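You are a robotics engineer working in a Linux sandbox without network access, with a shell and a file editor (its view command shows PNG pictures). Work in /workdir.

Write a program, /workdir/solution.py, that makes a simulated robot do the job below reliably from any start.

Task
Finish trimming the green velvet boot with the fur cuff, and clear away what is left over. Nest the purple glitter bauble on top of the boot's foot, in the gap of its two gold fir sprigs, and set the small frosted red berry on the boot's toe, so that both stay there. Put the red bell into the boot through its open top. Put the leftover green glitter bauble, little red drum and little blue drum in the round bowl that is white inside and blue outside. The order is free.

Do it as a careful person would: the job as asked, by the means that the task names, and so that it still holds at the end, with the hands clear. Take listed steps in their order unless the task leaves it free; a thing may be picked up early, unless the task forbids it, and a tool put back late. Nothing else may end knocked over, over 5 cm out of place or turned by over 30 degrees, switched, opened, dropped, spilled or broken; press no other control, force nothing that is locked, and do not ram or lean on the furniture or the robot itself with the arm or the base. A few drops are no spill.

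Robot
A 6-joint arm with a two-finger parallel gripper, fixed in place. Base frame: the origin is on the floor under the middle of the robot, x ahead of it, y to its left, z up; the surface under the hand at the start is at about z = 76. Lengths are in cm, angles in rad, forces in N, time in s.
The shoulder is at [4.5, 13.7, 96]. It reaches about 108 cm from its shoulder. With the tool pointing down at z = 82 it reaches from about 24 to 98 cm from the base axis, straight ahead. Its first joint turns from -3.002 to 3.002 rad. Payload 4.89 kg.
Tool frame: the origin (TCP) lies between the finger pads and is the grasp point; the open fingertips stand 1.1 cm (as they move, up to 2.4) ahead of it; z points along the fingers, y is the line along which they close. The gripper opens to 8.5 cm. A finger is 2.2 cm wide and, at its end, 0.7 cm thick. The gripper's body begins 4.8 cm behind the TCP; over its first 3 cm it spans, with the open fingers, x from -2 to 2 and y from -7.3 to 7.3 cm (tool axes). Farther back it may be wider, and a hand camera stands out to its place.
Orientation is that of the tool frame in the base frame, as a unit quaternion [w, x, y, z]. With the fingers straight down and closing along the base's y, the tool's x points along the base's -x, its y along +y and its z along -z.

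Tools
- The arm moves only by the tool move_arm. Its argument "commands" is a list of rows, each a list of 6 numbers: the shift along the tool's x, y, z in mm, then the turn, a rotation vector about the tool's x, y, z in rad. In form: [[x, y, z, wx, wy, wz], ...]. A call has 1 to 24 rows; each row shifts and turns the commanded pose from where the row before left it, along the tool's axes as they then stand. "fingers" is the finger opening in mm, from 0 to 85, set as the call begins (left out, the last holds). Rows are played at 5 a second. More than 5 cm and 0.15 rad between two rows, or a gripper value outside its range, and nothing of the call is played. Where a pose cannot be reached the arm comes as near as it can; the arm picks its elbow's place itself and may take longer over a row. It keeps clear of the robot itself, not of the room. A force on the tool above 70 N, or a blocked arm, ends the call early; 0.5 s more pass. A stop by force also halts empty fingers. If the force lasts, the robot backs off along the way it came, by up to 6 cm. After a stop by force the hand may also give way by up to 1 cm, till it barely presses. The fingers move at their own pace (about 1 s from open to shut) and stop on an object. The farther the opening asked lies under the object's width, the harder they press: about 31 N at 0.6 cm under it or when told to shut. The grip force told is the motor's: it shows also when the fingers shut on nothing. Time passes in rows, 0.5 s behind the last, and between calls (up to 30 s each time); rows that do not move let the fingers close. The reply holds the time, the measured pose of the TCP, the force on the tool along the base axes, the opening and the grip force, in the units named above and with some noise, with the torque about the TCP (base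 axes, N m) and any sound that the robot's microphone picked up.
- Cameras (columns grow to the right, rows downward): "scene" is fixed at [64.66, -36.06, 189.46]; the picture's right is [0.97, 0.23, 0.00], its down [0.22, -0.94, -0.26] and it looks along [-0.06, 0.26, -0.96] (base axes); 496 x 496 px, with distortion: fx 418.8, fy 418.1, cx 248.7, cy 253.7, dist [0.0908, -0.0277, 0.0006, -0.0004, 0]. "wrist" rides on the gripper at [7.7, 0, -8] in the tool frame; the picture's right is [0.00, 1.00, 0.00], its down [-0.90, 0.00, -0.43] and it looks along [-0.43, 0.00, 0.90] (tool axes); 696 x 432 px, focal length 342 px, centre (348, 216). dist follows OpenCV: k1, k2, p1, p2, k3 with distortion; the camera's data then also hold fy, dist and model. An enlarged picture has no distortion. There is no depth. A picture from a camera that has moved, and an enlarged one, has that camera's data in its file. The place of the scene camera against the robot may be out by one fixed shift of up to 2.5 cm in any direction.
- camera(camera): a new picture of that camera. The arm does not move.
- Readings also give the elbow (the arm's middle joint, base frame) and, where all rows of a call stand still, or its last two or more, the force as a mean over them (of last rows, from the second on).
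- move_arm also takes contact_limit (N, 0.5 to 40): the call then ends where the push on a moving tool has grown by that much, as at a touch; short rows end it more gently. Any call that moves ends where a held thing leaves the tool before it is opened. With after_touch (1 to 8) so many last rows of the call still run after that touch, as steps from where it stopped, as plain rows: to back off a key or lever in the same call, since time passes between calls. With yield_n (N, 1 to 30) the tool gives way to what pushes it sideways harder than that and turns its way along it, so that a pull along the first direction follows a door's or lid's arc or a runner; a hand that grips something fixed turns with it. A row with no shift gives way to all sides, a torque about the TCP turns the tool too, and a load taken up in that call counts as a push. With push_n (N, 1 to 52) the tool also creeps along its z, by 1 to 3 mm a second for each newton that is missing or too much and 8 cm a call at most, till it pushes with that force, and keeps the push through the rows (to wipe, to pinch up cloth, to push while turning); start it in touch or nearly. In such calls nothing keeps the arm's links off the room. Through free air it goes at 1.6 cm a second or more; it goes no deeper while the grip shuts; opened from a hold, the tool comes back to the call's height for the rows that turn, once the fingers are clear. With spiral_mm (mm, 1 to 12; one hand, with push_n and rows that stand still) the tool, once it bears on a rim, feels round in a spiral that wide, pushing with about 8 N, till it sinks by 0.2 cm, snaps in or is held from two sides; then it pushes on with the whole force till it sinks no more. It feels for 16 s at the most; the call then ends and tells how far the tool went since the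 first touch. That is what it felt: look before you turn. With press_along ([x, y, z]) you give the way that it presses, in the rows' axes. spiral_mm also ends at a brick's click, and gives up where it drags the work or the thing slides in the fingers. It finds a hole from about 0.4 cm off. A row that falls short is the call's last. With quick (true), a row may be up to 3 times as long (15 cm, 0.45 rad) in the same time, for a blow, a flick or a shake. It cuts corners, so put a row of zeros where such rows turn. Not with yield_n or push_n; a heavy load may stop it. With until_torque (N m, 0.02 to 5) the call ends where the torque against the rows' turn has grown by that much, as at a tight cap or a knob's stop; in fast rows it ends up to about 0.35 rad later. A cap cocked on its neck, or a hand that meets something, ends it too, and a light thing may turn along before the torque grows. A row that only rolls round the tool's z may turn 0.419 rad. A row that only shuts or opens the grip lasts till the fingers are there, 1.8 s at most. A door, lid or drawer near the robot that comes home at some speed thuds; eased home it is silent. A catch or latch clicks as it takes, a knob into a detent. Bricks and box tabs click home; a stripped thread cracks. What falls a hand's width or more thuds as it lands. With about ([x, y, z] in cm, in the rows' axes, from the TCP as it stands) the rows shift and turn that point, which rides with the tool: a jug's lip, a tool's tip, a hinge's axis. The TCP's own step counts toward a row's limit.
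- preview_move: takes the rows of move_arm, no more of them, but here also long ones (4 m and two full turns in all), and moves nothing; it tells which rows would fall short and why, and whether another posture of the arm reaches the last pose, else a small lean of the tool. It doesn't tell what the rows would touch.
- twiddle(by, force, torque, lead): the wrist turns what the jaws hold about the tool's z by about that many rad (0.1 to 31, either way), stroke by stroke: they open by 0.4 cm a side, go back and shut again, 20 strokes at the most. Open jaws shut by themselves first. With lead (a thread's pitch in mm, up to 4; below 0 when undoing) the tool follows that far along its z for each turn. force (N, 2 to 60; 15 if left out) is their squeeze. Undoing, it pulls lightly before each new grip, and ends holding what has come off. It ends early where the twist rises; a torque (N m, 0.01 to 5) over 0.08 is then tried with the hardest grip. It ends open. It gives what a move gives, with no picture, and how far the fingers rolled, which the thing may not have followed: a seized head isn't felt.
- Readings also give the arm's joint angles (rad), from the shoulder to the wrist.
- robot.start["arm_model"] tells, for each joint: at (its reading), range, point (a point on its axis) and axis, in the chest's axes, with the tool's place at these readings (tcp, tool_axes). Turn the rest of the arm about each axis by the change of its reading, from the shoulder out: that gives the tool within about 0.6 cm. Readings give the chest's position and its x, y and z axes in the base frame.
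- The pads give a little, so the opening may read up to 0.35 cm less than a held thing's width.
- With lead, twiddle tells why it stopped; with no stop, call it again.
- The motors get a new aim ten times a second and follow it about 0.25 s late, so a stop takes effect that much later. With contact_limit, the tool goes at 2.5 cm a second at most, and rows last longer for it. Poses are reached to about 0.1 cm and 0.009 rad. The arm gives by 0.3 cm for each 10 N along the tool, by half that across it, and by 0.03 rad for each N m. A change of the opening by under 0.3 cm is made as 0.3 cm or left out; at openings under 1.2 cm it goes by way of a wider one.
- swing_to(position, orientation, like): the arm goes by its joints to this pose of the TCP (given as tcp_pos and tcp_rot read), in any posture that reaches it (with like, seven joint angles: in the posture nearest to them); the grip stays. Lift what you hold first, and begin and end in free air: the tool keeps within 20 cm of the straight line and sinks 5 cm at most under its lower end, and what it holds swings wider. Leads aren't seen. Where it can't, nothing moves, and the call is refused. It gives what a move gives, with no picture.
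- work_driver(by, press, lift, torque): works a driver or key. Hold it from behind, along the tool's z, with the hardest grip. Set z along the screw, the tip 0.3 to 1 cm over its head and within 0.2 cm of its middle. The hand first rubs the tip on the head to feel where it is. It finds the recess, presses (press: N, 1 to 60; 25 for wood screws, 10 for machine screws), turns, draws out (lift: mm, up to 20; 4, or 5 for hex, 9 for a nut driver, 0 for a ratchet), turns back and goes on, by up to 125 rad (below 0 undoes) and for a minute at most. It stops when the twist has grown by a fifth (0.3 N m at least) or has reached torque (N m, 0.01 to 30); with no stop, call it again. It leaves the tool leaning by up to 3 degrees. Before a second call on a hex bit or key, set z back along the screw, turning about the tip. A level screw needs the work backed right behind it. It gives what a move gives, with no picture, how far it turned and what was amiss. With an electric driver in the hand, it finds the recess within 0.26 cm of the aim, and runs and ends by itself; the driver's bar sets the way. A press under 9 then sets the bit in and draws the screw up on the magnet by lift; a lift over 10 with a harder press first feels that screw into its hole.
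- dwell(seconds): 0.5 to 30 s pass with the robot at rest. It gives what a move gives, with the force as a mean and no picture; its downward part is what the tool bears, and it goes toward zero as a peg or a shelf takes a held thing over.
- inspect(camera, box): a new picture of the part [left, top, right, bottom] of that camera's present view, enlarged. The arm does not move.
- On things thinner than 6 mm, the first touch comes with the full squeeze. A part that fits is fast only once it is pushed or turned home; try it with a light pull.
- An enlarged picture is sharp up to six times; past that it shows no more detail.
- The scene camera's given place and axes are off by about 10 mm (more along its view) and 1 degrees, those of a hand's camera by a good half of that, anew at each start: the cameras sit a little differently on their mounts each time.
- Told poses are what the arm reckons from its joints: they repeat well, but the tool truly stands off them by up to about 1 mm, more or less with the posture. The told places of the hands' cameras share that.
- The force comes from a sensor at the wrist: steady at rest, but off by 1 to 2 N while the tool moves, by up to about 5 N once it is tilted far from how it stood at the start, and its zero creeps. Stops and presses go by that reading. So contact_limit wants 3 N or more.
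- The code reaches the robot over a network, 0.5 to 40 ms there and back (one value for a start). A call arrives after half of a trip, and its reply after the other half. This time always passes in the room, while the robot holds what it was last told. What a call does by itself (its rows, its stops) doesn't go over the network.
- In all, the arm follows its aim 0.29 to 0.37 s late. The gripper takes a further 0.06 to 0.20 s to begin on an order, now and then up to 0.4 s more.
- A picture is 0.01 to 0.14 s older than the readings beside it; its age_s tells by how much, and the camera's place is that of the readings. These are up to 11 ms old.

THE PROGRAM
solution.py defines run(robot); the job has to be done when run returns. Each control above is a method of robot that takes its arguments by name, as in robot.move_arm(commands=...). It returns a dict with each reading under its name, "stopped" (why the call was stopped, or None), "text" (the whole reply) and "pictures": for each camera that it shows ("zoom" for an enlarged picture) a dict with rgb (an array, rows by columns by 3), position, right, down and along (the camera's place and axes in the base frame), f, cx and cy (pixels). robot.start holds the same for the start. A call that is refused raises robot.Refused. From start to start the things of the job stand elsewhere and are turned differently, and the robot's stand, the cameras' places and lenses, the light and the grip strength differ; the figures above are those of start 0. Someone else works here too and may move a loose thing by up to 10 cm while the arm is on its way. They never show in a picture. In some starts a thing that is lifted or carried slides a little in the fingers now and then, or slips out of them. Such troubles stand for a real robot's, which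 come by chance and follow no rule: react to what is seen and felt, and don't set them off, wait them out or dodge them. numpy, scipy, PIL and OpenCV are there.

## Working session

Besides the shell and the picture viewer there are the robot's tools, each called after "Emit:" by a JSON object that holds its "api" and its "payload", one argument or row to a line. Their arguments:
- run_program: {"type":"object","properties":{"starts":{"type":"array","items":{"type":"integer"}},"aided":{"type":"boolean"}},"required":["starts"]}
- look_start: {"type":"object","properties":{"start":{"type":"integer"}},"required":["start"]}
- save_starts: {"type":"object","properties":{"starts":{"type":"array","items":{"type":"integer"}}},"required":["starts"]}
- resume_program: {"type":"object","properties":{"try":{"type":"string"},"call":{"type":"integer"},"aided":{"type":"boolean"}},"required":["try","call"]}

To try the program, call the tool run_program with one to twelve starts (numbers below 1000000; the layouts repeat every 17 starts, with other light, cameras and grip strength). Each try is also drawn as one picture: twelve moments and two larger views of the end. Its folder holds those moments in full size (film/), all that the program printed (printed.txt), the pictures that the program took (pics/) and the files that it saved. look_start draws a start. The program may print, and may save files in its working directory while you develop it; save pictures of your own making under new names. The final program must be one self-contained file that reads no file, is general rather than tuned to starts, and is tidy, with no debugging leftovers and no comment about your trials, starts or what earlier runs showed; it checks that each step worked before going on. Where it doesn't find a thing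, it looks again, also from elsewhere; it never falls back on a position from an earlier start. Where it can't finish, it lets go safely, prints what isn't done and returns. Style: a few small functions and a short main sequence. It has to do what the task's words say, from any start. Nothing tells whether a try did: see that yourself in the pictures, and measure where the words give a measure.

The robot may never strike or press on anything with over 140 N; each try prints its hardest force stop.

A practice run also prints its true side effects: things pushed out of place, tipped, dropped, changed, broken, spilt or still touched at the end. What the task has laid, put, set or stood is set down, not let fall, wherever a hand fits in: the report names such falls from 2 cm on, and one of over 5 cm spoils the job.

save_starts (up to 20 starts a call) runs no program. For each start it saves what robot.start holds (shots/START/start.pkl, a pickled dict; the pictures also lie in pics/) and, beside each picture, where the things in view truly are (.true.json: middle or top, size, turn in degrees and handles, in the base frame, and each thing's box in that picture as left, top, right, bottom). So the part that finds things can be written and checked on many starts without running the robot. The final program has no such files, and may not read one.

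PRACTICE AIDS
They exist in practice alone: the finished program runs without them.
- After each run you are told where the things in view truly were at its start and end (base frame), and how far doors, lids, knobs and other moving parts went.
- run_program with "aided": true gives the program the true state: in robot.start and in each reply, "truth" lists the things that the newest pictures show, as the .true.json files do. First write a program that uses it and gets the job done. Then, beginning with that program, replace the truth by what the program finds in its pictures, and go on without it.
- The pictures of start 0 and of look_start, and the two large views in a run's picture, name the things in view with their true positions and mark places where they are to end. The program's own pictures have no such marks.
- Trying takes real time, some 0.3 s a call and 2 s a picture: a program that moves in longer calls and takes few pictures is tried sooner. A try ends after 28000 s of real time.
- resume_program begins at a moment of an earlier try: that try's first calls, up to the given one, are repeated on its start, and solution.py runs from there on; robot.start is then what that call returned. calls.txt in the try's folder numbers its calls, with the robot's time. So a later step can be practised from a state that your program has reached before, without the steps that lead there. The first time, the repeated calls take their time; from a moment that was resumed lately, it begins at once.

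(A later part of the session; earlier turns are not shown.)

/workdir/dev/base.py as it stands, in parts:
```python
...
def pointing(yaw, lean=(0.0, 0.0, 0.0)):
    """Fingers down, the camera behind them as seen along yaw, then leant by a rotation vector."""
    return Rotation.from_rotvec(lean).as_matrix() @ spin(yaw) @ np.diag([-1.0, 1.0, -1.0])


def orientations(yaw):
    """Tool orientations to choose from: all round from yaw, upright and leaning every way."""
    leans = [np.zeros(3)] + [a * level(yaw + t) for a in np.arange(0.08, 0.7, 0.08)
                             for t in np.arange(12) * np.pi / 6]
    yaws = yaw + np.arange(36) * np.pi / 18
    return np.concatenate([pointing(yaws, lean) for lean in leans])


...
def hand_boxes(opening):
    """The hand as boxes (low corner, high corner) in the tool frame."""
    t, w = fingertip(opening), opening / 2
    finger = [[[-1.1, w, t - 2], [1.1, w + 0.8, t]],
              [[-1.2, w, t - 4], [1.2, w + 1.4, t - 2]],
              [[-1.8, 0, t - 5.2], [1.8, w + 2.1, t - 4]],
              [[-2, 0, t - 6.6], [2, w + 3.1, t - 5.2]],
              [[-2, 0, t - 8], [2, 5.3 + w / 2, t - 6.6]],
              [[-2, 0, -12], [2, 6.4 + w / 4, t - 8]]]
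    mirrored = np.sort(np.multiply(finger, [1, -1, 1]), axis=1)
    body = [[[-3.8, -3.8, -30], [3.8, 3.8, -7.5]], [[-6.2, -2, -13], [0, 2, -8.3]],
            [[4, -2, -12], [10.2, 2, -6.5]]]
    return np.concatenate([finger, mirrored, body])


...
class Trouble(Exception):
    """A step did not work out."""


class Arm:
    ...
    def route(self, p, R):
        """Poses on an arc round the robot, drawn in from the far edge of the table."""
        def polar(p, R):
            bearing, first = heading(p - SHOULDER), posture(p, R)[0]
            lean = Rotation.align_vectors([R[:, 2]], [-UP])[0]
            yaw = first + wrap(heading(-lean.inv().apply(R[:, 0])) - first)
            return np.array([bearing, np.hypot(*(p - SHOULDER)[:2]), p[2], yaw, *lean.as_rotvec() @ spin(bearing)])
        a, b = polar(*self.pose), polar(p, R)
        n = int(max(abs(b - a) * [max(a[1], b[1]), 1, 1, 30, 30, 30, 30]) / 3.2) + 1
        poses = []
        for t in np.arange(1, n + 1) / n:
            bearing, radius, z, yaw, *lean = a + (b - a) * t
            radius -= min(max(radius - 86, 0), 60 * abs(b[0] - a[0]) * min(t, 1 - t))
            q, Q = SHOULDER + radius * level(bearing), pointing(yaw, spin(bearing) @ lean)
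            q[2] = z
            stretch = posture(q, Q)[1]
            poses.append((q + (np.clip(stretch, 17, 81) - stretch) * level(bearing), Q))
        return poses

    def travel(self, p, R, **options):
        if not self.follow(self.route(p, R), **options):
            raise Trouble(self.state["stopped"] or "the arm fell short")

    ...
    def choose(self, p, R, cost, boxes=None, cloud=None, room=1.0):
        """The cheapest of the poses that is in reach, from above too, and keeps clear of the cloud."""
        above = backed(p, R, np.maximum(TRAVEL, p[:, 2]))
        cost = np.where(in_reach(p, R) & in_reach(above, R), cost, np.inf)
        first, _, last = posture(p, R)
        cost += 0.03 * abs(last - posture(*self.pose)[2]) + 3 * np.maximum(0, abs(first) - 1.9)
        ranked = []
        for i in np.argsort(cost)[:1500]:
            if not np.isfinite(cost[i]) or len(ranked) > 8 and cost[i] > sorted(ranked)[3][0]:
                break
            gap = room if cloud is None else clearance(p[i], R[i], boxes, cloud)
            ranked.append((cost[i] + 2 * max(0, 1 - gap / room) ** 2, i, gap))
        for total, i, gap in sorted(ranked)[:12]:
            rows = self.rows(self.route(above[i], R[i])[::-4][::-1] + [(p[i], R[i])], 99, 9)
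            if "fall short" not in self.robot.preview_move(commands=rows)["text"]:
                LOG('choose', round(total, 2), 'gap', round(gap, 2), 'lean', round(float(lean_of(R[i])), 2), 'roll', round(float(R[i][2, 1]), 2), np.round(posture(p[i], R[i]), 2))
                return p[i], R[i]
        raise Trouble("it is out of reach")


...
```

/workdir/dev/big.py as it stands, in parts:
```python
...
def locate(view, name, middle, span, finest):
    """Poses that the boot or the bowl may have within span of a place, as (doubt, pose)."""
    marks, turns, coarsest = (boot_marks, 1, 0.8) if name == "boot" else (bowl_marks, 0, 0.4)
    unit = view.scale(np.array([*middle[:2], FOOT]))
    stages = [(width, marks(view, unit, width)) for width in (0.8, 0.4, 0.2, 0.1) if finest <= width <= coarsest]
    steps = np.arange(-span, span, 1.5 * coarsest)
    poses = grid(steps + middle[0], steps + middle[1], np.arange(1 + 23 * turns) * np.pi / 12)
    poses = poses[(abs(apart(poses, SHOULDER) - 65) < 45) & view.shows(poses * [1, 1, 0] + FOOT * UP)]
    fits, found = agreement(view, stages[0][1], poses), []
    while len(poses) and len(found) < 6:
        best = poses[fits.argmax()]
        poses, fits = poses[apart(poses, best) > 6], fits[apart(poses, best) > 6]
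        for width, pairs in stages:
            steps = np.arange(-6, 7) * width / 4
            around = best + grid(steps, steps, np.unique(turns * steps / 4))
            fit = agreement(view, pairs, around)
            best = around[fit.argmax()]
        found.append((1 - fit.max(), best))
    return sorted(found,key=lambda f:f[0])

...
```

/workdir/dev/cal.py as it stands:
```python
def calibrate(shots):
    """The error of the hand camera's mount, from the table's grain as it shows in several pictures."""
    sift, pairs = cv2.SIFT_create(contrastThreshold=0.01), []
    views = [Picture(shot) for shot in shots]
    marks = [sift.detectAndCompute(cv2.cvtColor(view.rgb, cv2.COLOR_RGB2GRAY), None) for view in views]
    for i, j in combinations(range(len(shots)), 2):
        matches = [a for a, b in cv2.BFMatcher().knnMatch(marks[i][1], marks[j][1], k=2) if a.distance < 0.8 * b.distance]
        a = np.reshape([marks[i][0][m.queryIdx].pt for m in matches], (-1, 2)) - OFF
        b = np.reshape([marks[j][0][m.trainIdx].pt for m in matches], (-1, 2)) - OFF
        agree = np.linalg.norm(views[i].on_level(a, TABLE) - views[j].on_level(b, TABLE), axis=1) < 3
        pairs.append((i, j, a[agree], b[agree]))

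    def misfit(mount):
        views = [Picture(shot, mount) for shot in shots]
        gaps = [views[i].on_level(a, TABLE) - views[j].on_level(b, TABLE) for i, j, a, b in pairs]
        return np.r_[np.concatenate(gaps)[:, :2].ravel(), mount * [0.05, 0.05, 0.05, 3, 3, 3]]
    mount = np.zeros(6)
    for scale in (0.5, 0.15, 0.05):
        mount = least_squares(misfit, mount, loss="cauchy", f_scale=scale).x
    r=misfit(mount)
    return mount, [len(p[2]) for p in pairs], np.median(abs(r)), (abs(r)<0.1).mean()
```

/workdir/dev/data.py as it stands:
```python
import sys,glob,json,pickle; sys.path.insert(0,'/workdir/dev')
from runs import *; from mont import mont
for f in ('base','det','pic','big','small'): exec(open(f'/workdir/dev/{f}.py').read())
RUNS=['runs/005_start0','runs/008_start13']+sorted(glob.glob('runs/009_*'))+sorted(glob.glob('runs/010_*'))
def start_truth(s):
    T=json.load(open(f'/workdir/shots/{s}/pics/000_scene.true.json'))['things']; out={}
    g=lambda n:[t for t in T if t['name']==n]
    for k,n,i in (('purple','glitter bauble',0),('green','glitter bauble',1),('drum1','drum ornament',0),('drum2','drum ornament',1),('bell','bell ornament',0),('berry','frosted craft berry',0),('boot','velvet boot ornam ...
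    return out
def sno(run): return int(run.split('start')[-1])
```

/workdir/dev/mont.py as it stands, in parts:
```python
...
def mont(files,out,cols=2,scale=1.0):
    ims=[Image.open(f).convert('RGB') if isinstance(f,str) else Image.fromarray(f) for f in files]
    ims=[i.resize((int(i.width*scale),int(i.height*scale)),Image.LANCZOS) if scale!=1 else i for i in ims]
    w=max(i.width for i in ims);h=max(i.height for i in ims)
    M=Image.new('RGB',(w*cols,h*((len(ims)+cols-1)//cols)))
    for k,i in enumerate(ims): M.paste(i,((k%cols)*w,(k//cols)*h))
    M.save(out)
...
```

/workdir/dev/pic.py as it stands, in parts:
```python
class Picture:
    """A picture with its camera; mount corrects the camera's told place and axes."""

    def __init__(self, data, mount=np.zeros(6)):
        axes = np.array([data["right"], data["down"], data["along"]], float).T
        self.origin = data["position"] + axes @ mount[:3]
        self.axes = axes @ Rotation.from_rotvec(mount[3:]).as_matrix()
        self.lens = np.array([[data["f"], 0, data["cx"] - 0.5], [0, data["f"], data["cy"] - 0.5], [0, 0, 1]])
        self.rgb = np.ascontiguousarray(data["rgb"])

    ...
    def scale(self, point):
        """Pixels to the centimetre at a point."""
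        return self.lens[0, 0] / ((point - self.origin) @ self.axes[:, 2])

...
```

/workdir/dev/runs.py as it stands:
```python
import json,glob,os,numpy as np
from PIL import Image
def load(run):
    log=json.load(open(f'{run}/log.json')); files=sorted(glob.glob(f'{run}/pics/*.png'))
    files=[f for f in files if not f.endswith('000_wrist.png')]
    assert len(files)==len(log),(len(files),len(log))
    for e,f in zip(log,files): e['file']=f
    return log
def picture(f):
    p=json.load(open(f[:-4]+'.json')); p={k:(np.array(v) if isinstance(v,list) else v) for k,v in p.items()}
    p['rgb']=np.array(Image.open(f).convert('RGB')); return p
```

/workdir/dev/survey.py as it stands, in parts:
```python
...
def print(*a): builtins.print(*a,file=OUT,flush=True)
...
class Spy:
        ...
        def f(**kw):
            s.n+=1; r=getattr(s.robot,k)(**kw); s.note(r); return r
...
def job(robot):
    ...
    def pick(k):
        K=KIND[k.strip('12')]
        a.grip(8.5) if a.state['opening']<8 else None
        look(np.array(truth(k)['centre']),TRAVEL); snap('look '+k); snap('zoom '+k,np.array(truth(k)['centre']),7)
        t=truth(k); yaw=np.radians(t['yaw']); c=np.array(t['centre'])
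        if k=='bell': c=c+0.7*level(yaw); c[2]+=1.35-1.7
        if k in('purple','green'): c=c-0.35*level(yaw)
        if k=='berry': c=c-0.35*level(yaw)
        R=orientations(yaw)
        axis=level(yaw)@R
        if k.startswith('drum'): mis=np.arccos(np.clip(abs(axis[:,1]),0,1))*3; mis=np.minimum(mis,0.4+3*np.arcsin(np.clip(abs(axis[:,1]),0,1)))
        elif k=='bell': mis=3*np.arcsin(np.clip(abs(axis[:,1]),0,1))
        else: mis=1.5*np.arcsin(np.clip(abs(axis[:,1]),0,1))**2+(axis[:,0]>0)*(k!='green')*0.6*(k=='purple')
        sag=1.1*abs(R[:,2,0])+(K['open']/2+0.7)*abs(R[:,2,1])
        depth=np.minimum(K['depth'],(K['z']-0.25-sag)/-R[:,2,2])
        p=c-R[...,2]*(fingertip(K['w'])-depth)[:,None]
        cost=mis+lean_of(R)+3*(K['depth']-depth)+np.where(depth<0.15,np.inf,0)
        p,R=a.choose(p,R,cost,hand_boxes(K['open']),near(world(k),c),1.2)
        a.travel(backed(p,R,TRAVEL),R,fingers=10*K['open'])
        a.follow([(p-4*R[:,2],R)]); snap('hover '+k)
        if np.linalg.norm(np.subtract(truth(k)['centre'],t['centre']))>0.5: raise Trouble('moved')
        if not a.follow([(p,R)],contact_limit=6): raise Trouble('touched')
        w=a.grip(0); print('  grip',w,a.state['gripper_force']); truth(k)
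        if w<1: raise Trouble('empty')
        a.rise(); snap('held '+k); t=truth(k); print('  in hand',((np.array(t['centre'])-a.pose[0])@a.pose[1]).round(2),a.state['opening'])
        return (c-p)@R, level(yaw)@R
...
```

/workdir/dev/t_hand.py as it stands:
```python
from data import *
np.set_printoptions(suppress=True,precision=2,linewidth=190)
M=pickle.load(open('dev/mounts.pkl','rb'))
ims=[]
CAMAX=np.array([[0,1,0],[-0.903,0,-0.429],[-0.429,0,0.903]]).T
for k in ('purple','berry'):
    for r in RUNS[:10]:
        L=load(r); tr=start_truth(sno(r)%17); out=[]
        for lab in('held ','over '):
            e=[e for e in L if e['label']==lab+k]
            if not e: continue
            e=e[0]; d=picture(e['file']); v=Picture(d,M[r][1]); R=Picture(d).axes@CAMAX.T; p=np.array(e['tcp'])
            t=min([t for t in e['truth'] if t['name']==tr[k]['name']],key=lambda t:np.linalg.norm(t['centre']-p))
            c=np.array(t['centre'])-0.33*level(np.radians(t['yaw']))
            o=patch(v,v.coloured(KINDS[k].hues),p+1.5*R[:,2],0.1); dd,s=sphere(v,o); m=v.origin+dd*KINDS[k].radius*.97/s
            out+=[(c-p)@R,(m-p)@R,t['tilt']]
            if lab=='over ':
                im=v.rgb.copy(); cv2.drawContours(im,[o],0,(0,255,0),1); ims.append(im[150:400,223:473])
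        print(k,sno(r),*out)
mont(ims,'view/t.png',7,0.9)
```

View /workdir/view/t.png

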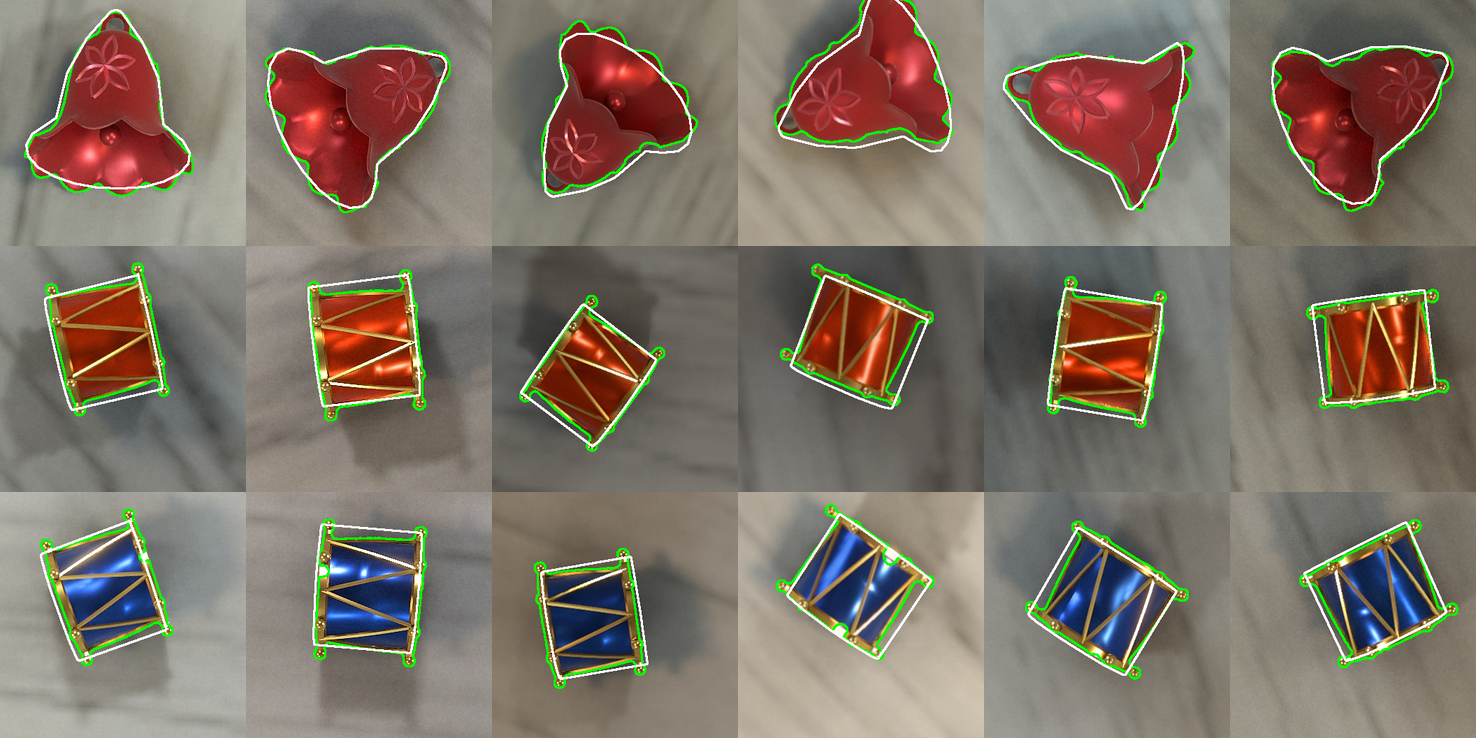

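```bash
cd /workdir && sed -i "s/p=np.array(e\['tcp'\])/p=d['position']-R@CAMERA/" dev/t_hand.py && python dev/t_hand.py
```

```text
purple 0 [ 0.01 -0.06  1.65] [-0.16 -0.02  1.61] 0 [ 0.04 -0.06  1.31] [-0.1  -0.02  1.3 ] 4
purple 13 [-0.02 -0.05  1.76] [-0.36  0.    2.02] 0 [-0.17  0.08  1.45] [-0.28 -0.02  1.65] 19
purple 1 [-0.11 -0.01  1.75] [-0.24 -0.01  1.83] 1 [-0.19 -0.05  1.74] [-0.29  0.    1.9 ] 17
purple 2 [-0.09  0.12  1.66] [-0.1   0.04  1.78] 0 [ 0.05 -0.07  1.7 ] [-0.14  0.07  1.83] 14
purple 3 [ 0.08 -0.    1.79] [-0.01  0.    1.96] 0 [-0.04 -0.09  1.8 ] [-0.1   0.    2.04] 18
purple 5 [-0.04  0.11  1.72] [-0.22  0.    1.98] 0 [-0.11 -0.07  1.72] [-0.15  0.01  1.88] 17
purple 6 [-0.    0.04  1.73] [-0.21 -0.02  2.  ] 0 [0.04 0.04 1.8 ] [-0.1  -0.04  1.86] 19
purple 7 [ 0.03 -0.1   1.72] [-0.1   0.    1.89] 0 [0.01 0.11 1.7 ] [-0.12 -0.03  1.92] 4
purple 8 [-0.12 -0.07  1.73] [-0.15 -0.03  1.85] 2 [-0.14  0.03  1.66] [-0.24 -0.02  1.96] 24
purple 9 [-0.08 -0.01  1.72] [-0.13 -0.    1.86] 0 [-0.09 -0.02  1.71] [-0.13 -0.03  1.84] 8
berry 0 [ 0.07 -0.09  1.88] [-1.41  0.06  3.93] 1 [ 0.06 -0.12  1.77] [-0.03 -0.01  1.99] 4
berry 13 [ 0.05 -0.06  1.94] [-1.23  0.04  3.55] 1 [ 0.01 -0.06  1.89] [-0.7   0.03  2.79] 19
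berry 1 [ 0.02 -0.09  1.93] [ 0.52 -0.07  1.39] 1 [ 0.04 -0.05  1.89] [-1.55  0.11  4.13] 1
berry 2 [ 0.08 -0.    1.86] [-0.3   0.09  2.3 ] 1 [0.18 0.07 1.61] [-0.21  0.04  2.02] 23
berry 3 [0.17 0.05 1.95] [-0.55  0.06  2.91] 1 [ 0.1  -0.08  1.91] [-0.09  0.02  2.22] 1
berry 5 [-0.02 -0.09  1.91] [-0.63 -0.01  2.93] 5 [ 0.02 -0.1   1.9 ] [-0.52  0.06  2.78] 5
berry 6 [0.05 0.04 1.81] [-1.22 -0.02  3.39] 6 [0.04 0.06 1.71] [ 0.22 -0.06  1.56] 17
berry 7 [-0.06 -0.1   1.92] [-0.28 -0.01  2.26] 1 [-0.01  0.03  1.68] [-0.89 -0.06  2.74] 24
berry 8 [-0.01  0.07  1.88] [0.14 0.01 1.87] 3 [0.07 0.06 1.91] [-1.33 -0.07  4.11] 9
berry 9 [ 0.04 -0.01  1.79] [-1.36  0.05  3.71] 1 [ 0.   -0.03  1.84] [ 0.11 -0.01  1.63] 1
```

View /workdir/view/t.png

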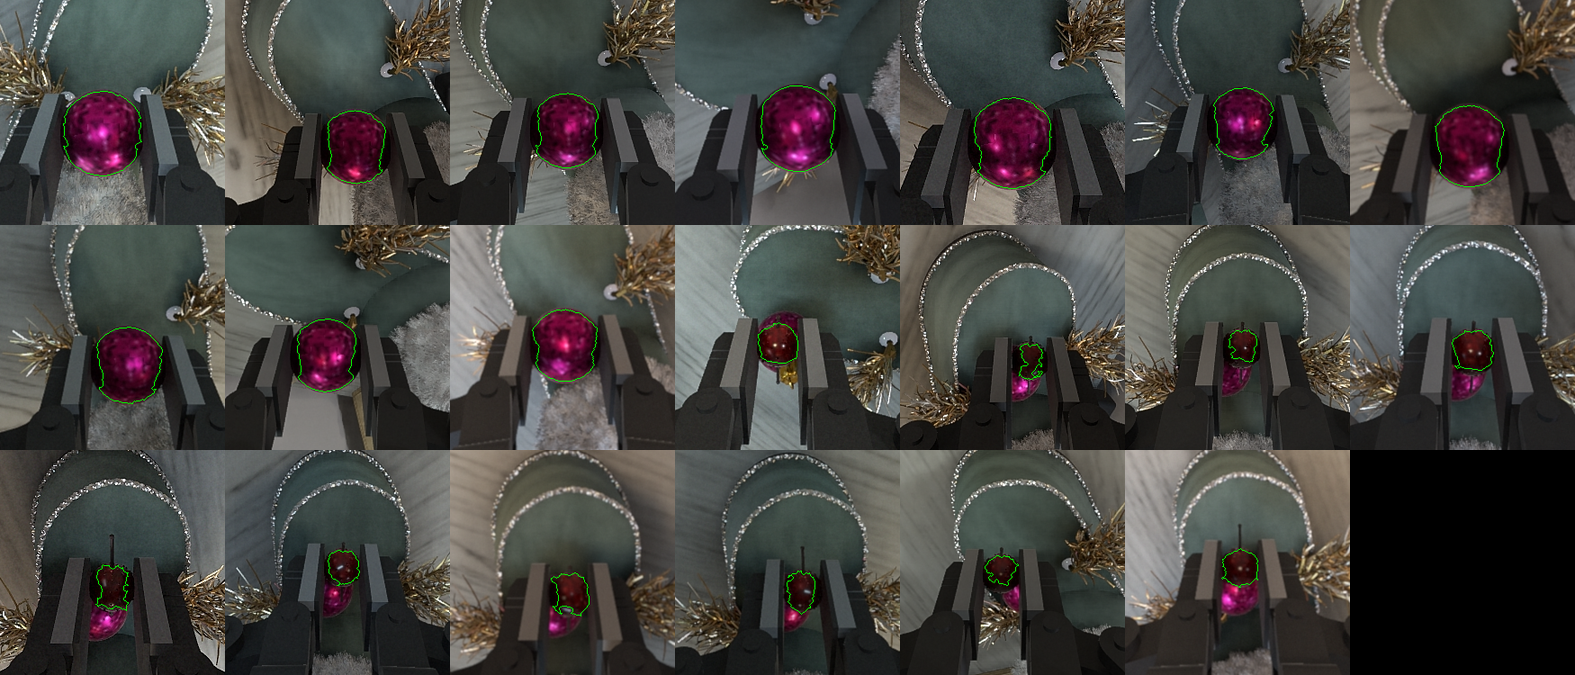

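```bash
cd /workdir && python - <<'E'
import sys; sys.path.insert(0,'dev')
from data import *
ims=[]
for lab in ('end inside','end zoom','end bowl'):
  for r in RUNS[1:9]:
    L=load(r); e=[e for e in L if e['label']==lab][0]
    v=Picture(picture(e['file'])); im=v.rgb[:,132:564] if lab!='end bowl' else cv2.resize(v.rgb[50:266,240:456],(432,432))
    ims.append(im)
    if lab=='end inside':
        h,s,val=v.hsv; red=((h+12)%360<21)&(s>0.6)&(val>0.06); print(sno(r),red.sum()/36**2,np.percentile(val[red],[50,90]) if red.any() else 0)
mont(ims,'view/t.png',8,0.45)
E
```

```text
13 4.974537037037037 [0.13333334 0.2       ]
1 4.996141975308642 [0.08235294 0.13725491]
2 7.746141975308642 [0.07843138 0.13333334]
3 5.7515432098765435 [0.10588235 0.19607843]
5 0.9104938271604939 [0.06666667 0.09019608]
6 5.932098765432099 [0.09019608 0.15686275]
7 3.259259259259259 [0.08627451 0.11372549]
8 4.35570987654321 [0.11764706 0.18431373]
```

View /workdir/view/t.png

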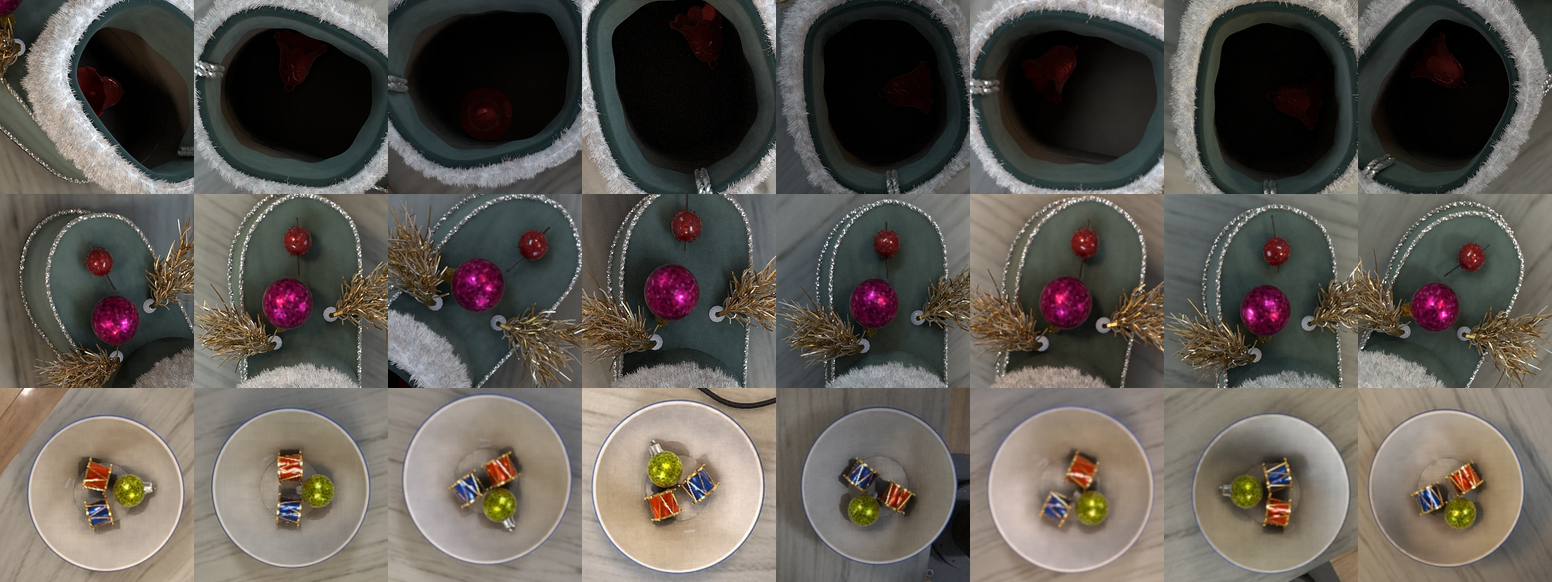

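```bash
cd /workdir && cat > dev/main.py <<'E'
"""Trims the velvet boot with bauble, berry and bell, and puts the leftover ornaments in the bowl.

The scene camera tells roughly where things are; the hand camera, calibrated on the table's grain,
measures each thing before it is touched and checks it once it has been set down. Lengths are in cm.
"""
from collections import namedtuple
from functools import cached_property
from itertools import combinations

import cv2
import numpy as np
from scipy.ndimage import map_coordinates
from scipy.optimize import least_squares
from scipy.spatial.transform import Rotation

UP = np.array([0.0, 0.0, 1.0])
SHOULDER = np.array([6.0, 0.0, 96.0])
CAMERA = np.array([7.7, 0.0, -8.0])
TABLE = 76.0
TRAVEL = TABLE + 19.5

# Heights of the bowl's floor and brim, and of the boot's foot and rim.
HOLLOW, BRIM, FOOT, RIM = TABLE + 0.8, TABLE + 5.5, TABLE + 6.0, TABLE + 13.0

# The boot in its own frame, x toward the toe; the sprigs' corners have their height over the foot.
GAP, TOE, MOUTH = (4.1, 0.2, FOOT), (7.0, -0.4, FOOT), (-4.9, -0.15, RIM)
GLUE = [(1.58, 1.45), (3.27, -2.17)]
CORD = [(0, -4.02), (2, -4.03), (6, -3.97), (7, -3.92), (8, -3.75), (9, -3.15), (9.5, -2.5), (9.95, -1.5),
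        (10.12, -0.4), (9.75, 0.8), (9, 1.8), (8, 2.5), (7, 2.9), (6, 3.2), (5, 3.33), (4, 3.35)]
OPENING = [(-0.2, 0), (-0.3, 1), (-0.65, 2), (-1.4, 2.9), (-3, 3.35), (-5, 3.6), (-7, 3.45), (-8.3, 2.7), (-9.1, 1.6),
           (-9.3, -1), (-8.7, -2.3), (-7.7, -3.5), (-6, -4.05), (-4, -3.9), (-2.2, -3.6), (-1, -2.6), (-0.4, -1.3)]
SPRIGS = ([(1.6, 1.3, 0.6), (2.7, 1.6, 1.3), (3.55, 2.6, 2.6), (3.7, 3.7, 2.9), (3.6, 3, 1), (4.9, 6, 2), (1, 3, 2.7)],
          [(3.1, -1.8, 0.4), (3.3, -2.5, 1.15), (4.9, -2.9, 1.2), (5.7, -3.3, 1), (6.8, -6, 2.2), (2.7, -5.5, 2.6)])

# Turned shapes: radii along the axis, and the (pitch, height) at which they can come to rest.
BELL = [(1.45, 0.15), (0.6, 0.7), (-0.25, 1.05), (-1.6, 1.25), (-2.1, 1.85)], [(-0.4, 1.15), (np.pi / 2, 2.1)]
DRUM = [(-1.05, 1.4), (-0.85, 1.4), (-0.8, 1.1), (0.8, 1.1), (0.85, 1.4), (1.05, 1.4)], [(0, 1.25), (np.pi / 2, 1.1)]

# A colour is a range of hues and a least saturation; area is that of a thing's coloured patch, fill the
# share of its disc that has the colour, width what the fingers hold and depth how far past its middle they go.
GOLD, BLUE, VIVID = (24, 52, 0.42), (208, 250, 0.4), (0, 360, 0.42)
Kind = namedtuple("Kind", "colour area fill radius height width depth shape")
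KINDS = {"bell": Kind((-12, 9, 0.42), 8.0, 0.65, 2.2, 1.7, 2.4, 0.7, BELL),
         "red drum": Kind((7, 24, 0.6), 3.2, 0.4, 1.7, 1.25, 2.4, 0.8, DRUM),
         "blue drum": Kind(BLUE, 2.7, 0.25, 1.7, 1.25, 2.4, 0.8, DRUM),
         "green bauble": Kind((52, 80, 0.45), 6.3, 1.0, 1.5, 1.5, 3.0, 0.8, None),
         "purple bauble": Kind((-55, -14, 0.42), 6.3, 1.0, 1.5, 1.5, 3.0, 0.7, None),
         "berry": Kind((-12, 12, 0.42), 1.75, 0.95, 0.8, 0.8, 1.6, 0.55, None)}


class Trouble(Exception):
    """A step did not work out."""


class Missing(Trouble):
    """A thing is nowhere to be seen."""


# ---------------------------------------------------------------- geometry

def wrap(angle):
    return (angle + np.pi) % (2 * np.pi) - np.pi


def heading(v):
    return np.arctan2(v[..., 1], v[..., 0])


def level(angle):
    return np.stack([np.cos(angle), np.sin(angle), np.zeros_like(angle)], -1)


def spin(angle):
    return Rotation.from_rotvec(np.multiply.outer(angle, UP)).as_matrix()


def apart(a, b):
    """Distance as seen from above."""
    return np.linalg.norm(np.subtract(a, b)[..., :2], axis=-1)


def at_height(point, z):
    return np.multiply(point, [1, 1, 0]) + z * UP


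def across(axis):
    """Two directions square to an axis and to each other."""
    return np.linalg.svd([axis])[2][1:]


def grid(*axes):
    return np.stack(np.meshgrid(*axes), -1).reshape(-1, len(axes))


def placed(points, pose):
    """Points of a thing's own frame in the base frame; pose is (x, y, yaw), or several of them."""
    origin = at_height(pose if np.ndim(pose) == 1 else pose[:, None], 0)
    return np.asarray(points, float) @ np.swapaxes(spin(pose[..., 2]), -1, -2) + origin


def within(point, pose):
    """A point of the base frame in a thing's own frame."""
    return (point - at_height(pose, 0)) @ spin(pose[2])


def oval(x, y, z, a, b, power=2.0, n=48):
    t = np.linspace(0, 2 * np.pi, n, endpoint=False)
    r = (abs(np.cos(t) / a) ** power + abs(np.sin(t) / b) ** power) ** (-1 / power)
    return level(t) * r[:, None] + [x, y, z]


def inset(outline, z, by):
    """The points of an anticlockwise outline at a height, moved inward."""
    points = np.c_[outline, np.full(len(outline), z)]
    return points + by * level(heading(np.gradient(points, axis=0)) + np.pi / 2)


def surface(name, place):
    """Points on a thing, for keeping the hand clear of it."""
    if name == "boot":
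        rings = [oval(0, -0.2, z, 10.3, 3.9, 2.8, 70) for z in (TABLE + 1, TABLE + 3.5, FOOT)]
        rings += [oval(-4.9, -0.15, z, 4.5, 3.7, 2.5, 56) for z in np.arange(FOOT + 1, RIM + 0.1, 1)]
        rings += [oval(-4.7, -0.1, RIM - z, 5.8, 4.8, 2.5, 56) for z in (4, 2.7, 1.4, 0.2)]
        sprigs = [np.linspace(a, b, 6) + FOOT * UP for corners in SPRIGS for a, b in combinations(corners, 2)]
        return placed(np.concatenate(rings + sprigs), place)
    if name == "bowl":
        rings = [oval(0, 0, TABLE + z, r, r) for r, z in ((4.3, 1.8), (5.6, 3.6), (6.45, 5.5))]
        return placed(np.concatenate(rings), place)
    dome = np.concatenate([oval(0, 0, np.sin(t), np.cos(t), np.cos(t), n=14) for t in (0, 0.6, 1.2)])
    return place + KINDS[name].radius * dome


# ---------------------------------------------------------------- pictures

def blur(image, sigma):
    return cv2.GaussianBlur(np.float32(image), (0, 0), sigma)


def morph(image, operation, radius):
    disc = cv2.getStructuringElement(cv2.MORPH_ELLIPSE, (2 * round(radius) + 1,) * 2)
    return cv2.morphologyEx(np.uint8(image) if image.dtype == bool else image, operation, disc)


def centroid(mask):
    moments = cv2.moments(mask)
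    return np.array([moments["m10"], moments["m01"]]) / max(moments["m00"], 1)


class Picture:
    """A picture with its camera; mount corrects the camera's told place and axes."""

    def __init__(self, data, mount=np.zeros(6)):
        axes = np.array([data["right"], data["down"], data["along"]], float).T
        self.origin = data["position"] + axes @ mount[:3]
        self.axes = axes @ Rotation.from_rotvec(mount[3:]).as_matrix()
        self.lens = np.array([[data["f"], 0, data["cx"] - 0.5], [0, data["f"], data["cy"] - 0.5], [0, 0, 1]])
        self.rgb = np.ascontiguousarray(data["rgb"])
        self.size = np.array(self.rgb.shape[1::-1])

    @cached_property
    def hsv(self):
        return np.moveaxis(cv2.cvtColor(np.float32(self.rgb / 255), cv2.COLOR_RGB2HSV), -1, 0)

    @cached_property
    def logs(self):
        """The logarithms of red, green and blue, whose differences hardly depend on the light."""
        return np.moveaxis(np.log(self.rgb + 12.0), -1, 0)

    def coloured(self, colour):
        (first, last, least), (hue, saturation, value) = colour, self.hsv
        return ((hue - first) % 360 < last - first) & (saturation > least) & (saturation * value > 0.07)

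    def pixels(self, points):
        q = (points - self.origin) @ self.axes @ self.lens.T
        return q[..., :2] / np.maximum(q[..., 2:], 0.1)

    def shows(self, points):
        return (abs(self.pixels(points) - self.size / 2) < self.size / 2).all(-1)

    def rays(self, pixels):
        rays = np.insert(np.asarray(pixels, float), 2, 1, -1) @ np.linalg.inv(self.lens).T @ self.axes.T
        return rays / np.linalg.norm(rays, axis=-1, keepdims=True)

    def on_level(self, pixels, z):
        rays = self.rays(pixels)
        return self.origin + rays * (z - self.origin[2]) / np.minimum(rays[..., 2:], -0.05)

    def scale(self, point):
        """Pixels to the centimetre at a point."""
        return self.lens[0, 0] / max((point - self.origin) @ self.axes[:, 2], 5)

    def sample(self, image, points):
        return map_coordinates(image, np.moveaxis(self.pixels(points), -1, 0)[::-1], order=1, mode="nearest")

    def drawn(self, *bodies):
        """The mask of convex bodies, each given by its corners."""
        mask = np.zeros(self.rgb.shape[:2], np.uint8)
        for corners in bodies:
            cv2.fillConvexPoly(mask, cv2.convexHull(np.int32(self.pixels(corners).round())), 1)
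        return mask


def stitched(tiles, size):
    """One picture from enlarged parts of a view, the first of them at the top left."""
    whole = Picture(dict(tiles[0], rgb=np.zeros((size, size, 3), np.uint8)))
    for tile in map(Picture, tiles):
        warp = whole.lens @ np.linalg.inv(tile.lens)
        cv2.warpAffine(tile.rgb, warp[:2], (size, size), whole.rgb, borderMode=cv2.BORDER_TRANSPARENT)
    return whole


def calibrated(shots):
    """The error of the hand camera's mount, from the table's grain as it shows in several pictures."""
    sift, pairs = cv2.SIFT_create(contrastThreshold=0.01), []
    views = [Picture(shot) for shot in shots]
    marks = [sift.detectAndCompute(cv2.cvtColor(view.rgb, cv2.COLOR_RGB2GRAY), None) for view in views]
    for i, j in combinations(range(len(shots)), 2):
        matches = cv2.BFMatcher().knnMatch(marks[i][1], marks[j][1], k=2)
        matches = [best for best, second in matches if best.distance < 0.8 * second.distance]
        a = np.reshape([marks[i][0][match.queryIdx].pt for match in matches], (-1, 2)) - 0.25
        b = np.reshape([marks[j][0][match.trainIdx].pt for match in matches], (-1, 2)) - 0.25
        agree = apart(views[i].on_level(a, TABLE), views[j].on_level(b, TABLE)) < 3
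        pairs.append((i, j, a[agree], b[agree]))

    def misfit(mount):
        seen = [Picture(shot, mount) for shot in shots]
        gaps = [seen[i].on_level(a, TABLE) - seen[j].on_level(b, TABLE) for i, j, a, b in pairs]
        return np.r_[np.concatenate(gaps)[:, :2].ravel(), mount * np.repeat([0.05, 3], 3)]

    mount = np.zeros(6)
    for scale in (0.5, 0.15, 0.05):
        mount = least_squares(misfit, mount, loss="cauchy", f_scale=scale).x
    return mount


# ---------------------------------------------------------------- finding the boot and the bowl

def boot_marks(view, unit, width):
    """What tells the boot at a sharpness: (image, points high in it, points low in it, their contrast)."""
    red, green, blue = (blur(channel, width * unit / 2) for channel in view.logs)
    light, fur = (red + green + blue) / 3, inset(OPENING, RIM, -min(0.5, 1.5 * width))
    cuff = (light, fur, inset(OPENING, RIM, 1.5 * width), 0.8)
    if width > 0.3:
        velvet, sprigs = inset(CORD, FOOT, 1.2), [(2.6, 4.2, FOOT + 1.5), (4.3, -4.3, FOOT + 1.5)]
        return [cuff, (red - green, sprigs, velvet[[4, 10]], 0.3), (green - red, velvet[2:14], fur[2:14], 0.15)]
    dots, around = (np.concatenate([oval(x, y, FOOT + 0.15, r, r, n=6) for x, y in GLUE])
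                    for r in (0.3, 0.4 + 1.5 * width))
    cord, beside = (inset(CORD, FOOT + 0.15, by) for by in (0, 0.2 + 1.5 * width))
    return [cuff, (light, np.r_[cord, dots], np.r_[beside, around], 0.6)]


def bowl_marks(view, unit, width):
    """What tells the bowl: a dark blue edge between its white inside and the table."""
    red, _, blue = view.logs
    blueness = blur(morph(blue - 1.5 * red, cv2.MORPH_DILATE, width * unit / 2), width * unit / 2)
    edge, inner, outer = (oval(0, 0, BRIM, r, r, n=24) for r in (6.5, 6.3 - 2 * width, 6.7 + 2 * width))
    return [(blueness, edge, inner, 0.3), (blueness, edge, outer, 0.2)]


def agreement(view, marks, poses):
    """How well all of a thing's marks show at each of the poses, up to 1."""
    fits = []
    for part in np.array_split(poses, len(poses) // 9000 + 1):
        cues = [np.tanh((view.sample(image, placed(high, part)) - view.sample(image, placed(low, part))) / contrast)
                for image, high, low, contrast in marks]
        cues = [cue.mean(1) - 0.5 * cue.std(1) for cue in cues]
        fits.extend((np.mean(cues, 0) + np.min(cues, 0)) / 2)
    return np.array(fits)


def poses_of(view, name, middle, span):
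    """Poses that the boot or the bowl may have within span of a place, as (doubt, pose)."""
    marks, turns, coarsest = (boot_marks, 1, 0.8) if name == "boot" else (bowl_marks, 0, 0.4)
    unit, finest = view.scale(at_height(middle, FOOT)), 0.2 if span > 30 else 0.1
    stages = [(width, marks(view, unit, width)) for width in (0.8, 0.4, 0.2, 0.1) if finest <= width <= coarsest]
    steps = np.arange(-span, span, 1.5 * coarsest)
    poses = grid(steps + middle[0], steps + middle[1], np.arange(1 + 23 * turns) * np.pi / 12)
    poses = poses[(abs(apart(poses, SHOULDER) - 65) < 47) & view.shows(at_height(poses, FOOT))]
    fits, found = agreement(view, stages[0][1], poses), []
    while len(poses) and len(found) < 6:
        best = poses[fits.argmax()]
        others = apart(poses, best) > 6
        poses, fits = poses[others], fits[others]
        for width, pairs in stages:
            steps = np.arange(-6, 7) * width / 4
            around = best + grid(steps, steps, np.unique(turns * steps / 4))
            fit = agreement(view, pairs, around)
            best = around[fit.argmax()]
        found.append((0.25 / max(fit.max(), 0.01), best))
    return found


# ---------------------------------------------------------------- finding the small things

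def patches_of(view, kind, resting_place):
    """Coloured patches that may be a thing of this kind, as (doubt, place)."""
    own, gold, vivid, found = view.coloured(kind.colour), view.coloured(GOLD), view.coloured(VIVID), []
    joined = morph(own, cv2.MORPH_CLOSE, 0.3 * view.scale(view.on_level(view.size / 2, TABLE)))
    _, _, boxes, middles = cv2.connectedComponentsWithStats(joined)
    rows, columns = np.indices(own.shape)
    for box, middle in zip(boxes[1:], middles[1:]):
        whole = box[4] > 20 and box[:2].min() > 0 and (box[:2] + box[2:4] < view.size).all()
        place = resting_place(view, middle, kind.height) if whole else None
        if place is None or not 15 < apart(place, SHOULDER) < 115:
            continue
        unit = view.scale(place)
        size = np.log(box[4] / unit ** 2 * (view.rays(middle) @ view.axes[:, 2]) / kind.area)
        if abs(size) < 1.3:
            r = np.hypot(columns - middle[0], rows - middle[1]) / unit
            body, ring = r < 0.9 * kind.radius, abs(r - kind.radius - 1.6) < 1
            doubt = abs(size) + abs(np.log((own[body].mean() + 0.1) / (kind.fill + 0.1)))
            doubt += 0.5 * abs(np.log(box[2] / box[3])) + 6 * own[ring].mean() + (vivid & ~gold)[ring].mean()
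            found.append((doubt + (kind.shape is DRUM and gold[body].mean() < 0.03), place))
    return found


def outline_at(view, mask, point):
    """The outline of the largest piece of a mask close to a point."""
    unit, pixel = view.scale(point), view.pixels(point).tolist()
    outlines = cv2.findContours(morph(mask, cv2.MORPH_CLOSE, 0.1 * unit), cv2.RETR_EXTERNAL, cv2.CHAIN_APPROX_NONE)[0]
    outlines = [outline for outline in outlines if cv2.pointPolygonTest(outline, pixel, True) > -unit]
    if not outlines:
        raise Trouble("it is not where it was")
    return max(outlines, key=cv2.contourArea)


def sphere(view, outline):
    """The direction in which a ball shows, and its radius over its distance."""
    rays = view.rays(outline[:, 0])
    towards = rays.mean(0) / np.linalg.norm(rays.mean(0))
    middle, radius = cv2.minEnclosingCircle(np.float32(1000 * rays @ across(towards).T))
    return towards + np.divide(middle, 1000) @ across(towards), radius / 1000


def ball_pose(view, kind, place):
    """The middle of a bauble or berry, and the level direction in which its cap or stem sticks out."""
    direction, radius = sphere(view, outline_at(view, view.coloured(kind.colour), place))
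    distance = (place[2] - view.origin[2]) / direction[2]
    if abs(radius * distance / kind.radius - 1) > 0.22:
        raise Trouble("what lies there has the wrong size")
    middle, ways = view.origin + distance * direction, level(np.arange(72) * np.pi / 36)
    unit, light = view.scale(middle), view.logs.mean(0)
    detail = blur(abs(blur(light, 0.02 * unit) - blur(light, 0.06 * unit)), 0.1 * unit)
    shown = sum(view.sample(detail, middle + (kind.radius + out) * ways) for out in (0.35, 0.5, 0.65))
    return middle, ways[shown.argmax()]


def turned_pose(view, kind, place):
    """The middle and axis of a bell or drum, by the silhouette that fits best."""
    def silhouette(middle, axis):
        circle = oval(0, 0, 0, 1, 1, n=20)[:, :2] @ across(axis)
        rings = [middle + along * axis + radius * circle for along, radius in profile]
        return view.drawn(*map(np.concatenate, zip(rings, rings[1:])))

    (profile, rests), fits = kind.shape, []
    mask = view.coloured(kind.colour) | view.coloured(GOLD) & (kind.shape is DRUM)
    mask &= view.drawn(place + oval(0, 0, 0, kind.radius + 0.8, kind.radius + 0.8)) > 0
    seen = cv2.fillPoly(view.drawn(), [outline_at(view, mask, place)], 1)
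    for pitch, height in rests:
        for yaw in np.arange(0, 2 * np.pi, 0.06) if pitch < 1 else [0.0]:
            axis = np.cos(pitch) * level(yaw) + np.sin(pitch) * UP
            middle = view.on_level(centroid(seen), place[2] - kind.height + height)
            middle += middle - view.on_level(centroid(silhouette(middle, axis)), middle[2])
            drawn = silhouette(middle, axis)
            fits.append(((drawn & seen).sum() / (drawn | seen).sum(), middle, axis))
    overlap, middle, axis = max(fits, key=lambda fit: fit[0])
    if overlap < 0.6:
        raise Trouble("what lies there has the wrong shape")
    return middle, axis


def measured(view, kind, place):
    return (turned_pose if kind.shape else ball_pose)(view, kind, place)


def clutter(view, place):
    """Points on other coloured things near a place; what is broad and blue may be as tall as the glue gun."""
    unit, points = view.scale(place), []
    tall = morph(view.coloured(BLUE), cv2.MORPH_OPEN, 0.5 * unit)
    low = morph(view.coloured(VIVID) & ~view.coloured((15, 50, 0)), cv2.MORPH_OPEN, 0.15 * unit)
    for mask, heights in ((tall, (2, 4, 6, 8)), (low, (2,))):
        pixels = 6 * np.argwhere(mask[::6, ::6])[:, ::-1]
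        pixels = pixels[apart(view.on_level(pixels, place[2]), place) > 3]
        points += [view.on_level(pixels, TABLE + z) for z in heights]
    return np.concatenate(points)


# ---------------------------------------------------------------- the arm

def pointing(yaw, lean=(0.0, 0.0, 0.0)):
    """Fingers down, the camera behind them as seen along yaw, then leant by a rotation vector."""
    return Rotation.from_rotvec(lean).as_matrix() @ spin(yaw) @ np.diag([-1.0, 1.0, -1.0])


def orientations(yaw):
    """Tool orientations to choose from: all round from yaw, upright and leaning every way."""
    leans = [angle * level(yaw + way) for angle in np.arange(0.08, 0.7, 0.08) for way in np.arange(12) * np.pi / 6]
    return np.concatenate([pointing(yaw + np.arange(36) * np.pi / 18, lean) for lean in [np.zeros(3)] + leans])


def lean_of(R):
    return np.arccos(np.clip(-R[..., 2, 2], -1, 1))


def posture(p, R):
    """The first joint's angle, the distance from shoulder to wrist and the last joint's angle at a pose."""
    wrist = p - 24.2 * R[..., 2] - SHOULDER
    first = heading(wrist) - np.arcsin(np.minimum(1, 13.35 / apart(wrist, 0)))
    side = level(first + np.pi / 2)
    back = np.cross(side, R[..., 2])
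    back /= np.linalg.norm(back, axis=-1, keepdims=True)
    stretch = np.linalg.norm(wrist + 10 * back - 13.35 * side, axis=-1)
    return first, stretch, np.arctan2(-(back * R[..., 1]).sum(-1), (back * R[..., 0]).sum(-1))


def in_reach(p, R):
    _, stretch, last = posture(p, R)
    return (stretch > 17.5) & (stretch < 80.8) & (abs(last) < 2.85)


def above(p, R):
    """The place at travelling height from which the tool comes to p along its fingers."""
    return p + R[..., 2] * (np.maximum(0, TRAVEL - p[..., 2]) / R[..., 2, 2])[..., None]


def fingertip(opening):
    """How far the fingertips stand ahead of the TCP."""
    return min(2.4, np.sqrt(5.71 ** 2 - (opening / 2 - 0.5) ** 2) - 3.2)


def sag(R, opening):
    """How far the lowest corner of a leaning fingertip lies under the middle between the tips."""
    return 1.1 * abs(R[..., 2, 0]) + (opening / 2 + 0.7) * abs(R[..., 2, 1])


def hand_boxes(opening):
    """The hand as boxes (low corner, high corner) in the tool frame."""
    t, w = fingertip(opening), opening / 2
    finger = [[[-1.1, w, t - 2], [1.1, w + 0.8, t]], [[-1.2, w, t - 4], [1.2, w + 1.4, t - 2]],
              [[-1.8, 0, t - 5.2], [1.8, w + 2.1, t - 4]], [[-2, 0, t - 6.6], [2, w + 3.1, t - 5.2]],
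              [[-2, 0, t - 8], [2, 5.3 + w / 2, t - 6.6]], [[-2, 0, -12], [2, 6.4 + w / 4, t - 8]]]
    body = [[[-3.8, -3.8, -30], [3.8, 3.8, -7.5]], [[-6.2, -2, -13], [0, 2, -8.3]], [[4, -2, -12], [10.2, 2, -6.5]]]
    return np.concatenate([finger, np.sort(np.multiply(finger, [1, -1, 1]), axis=1), body])


def clearance(p, R, boxes, cloud):
    """The least distance between the boxes of a tool at p, R and a cloud of points."""
    local = (cloud - p) @ R
    out = np.maximum(boxes[:, None, 0] - local, local - boxes[:, None, 1])
    return (np.linalg.norm(np.maximum(out, 0), axis=-1) + np.minimum(out.max(-1), 0)).min(initial=9.0)


class Arm:
    """Moves the tool; a pose is the TCP's place p and the tool's axes R."""

    def __init__(self, robot):
        self.robot, self.state = robot, robot.start

    @property
    def pose(self):
        return (np.array(self.state["tcp_pos"], float),
                Rotation.from_quat(np.roll(self.state["tcp_rot"], -1)).as_matrix())

    @property
    def holding(self):
        return self.state["opening"] > 0.9 and self.state["gripper_force"] > 3

    def rows(self, poses, step, turn=0.14):
        (p0, R0), rows = self.pose, []
        for p1, R1 in poses:
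            turning = Rotation.from_matrix(R0.T @ R1).as_rotvec()
            n = max(1, int(np.ceil(max(np.linalg.norm(p1 - p0) / step, np.linalg.norm(turning) / turn))))
            for i in range(n):
                R = R0 @ Rotation.from_rotvec(turning * i / n).as_matrix()
                rows.append(np.r_[10 * (p1 - p0) @ R / n, turning / n].tolist())
            p0, R0 = p1, R1
        return rows

    def follow(self, poses, step=4.5, **options):
        """Moves through the poses, and tells whether it got to the last of them without a stop."""
        rows = self.rows(poses, step)
        for i in range(0, len(rows), 24):
            self.state = self.robot.move_arm(commands=rows[i:i + 24], **options)
            if self.state["stopped"]:
                return False
        return np.linalg.norm(self.pose[0] - poses[-1][0]) < 1.0

    def move(self, poses, step=4.5, **options):
        if not self.follow(poses, step, **options):
            raise Trouble(self.state["stopped"] or "the arm fell short")

    def grip(self, opening):
        self.state = self.robot.move_arm(commands=[[0.0] * 6] * 3, fingers=float(10 * min(opening, 8.5)))

    def route(self, p, R):
        """Poses on an arc round the robot, drawn in from the far edge of the table."""
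        def polar(p, R):
            bearing, first = heading(p - SHOULDER), posture(p, R)[0]
            lean = Rotation.align_vectors([R[:, 2]], [-UP])[0]
            yaw = first + wrap(heading(-lean.inv().apply(R[:, 0])) - first)
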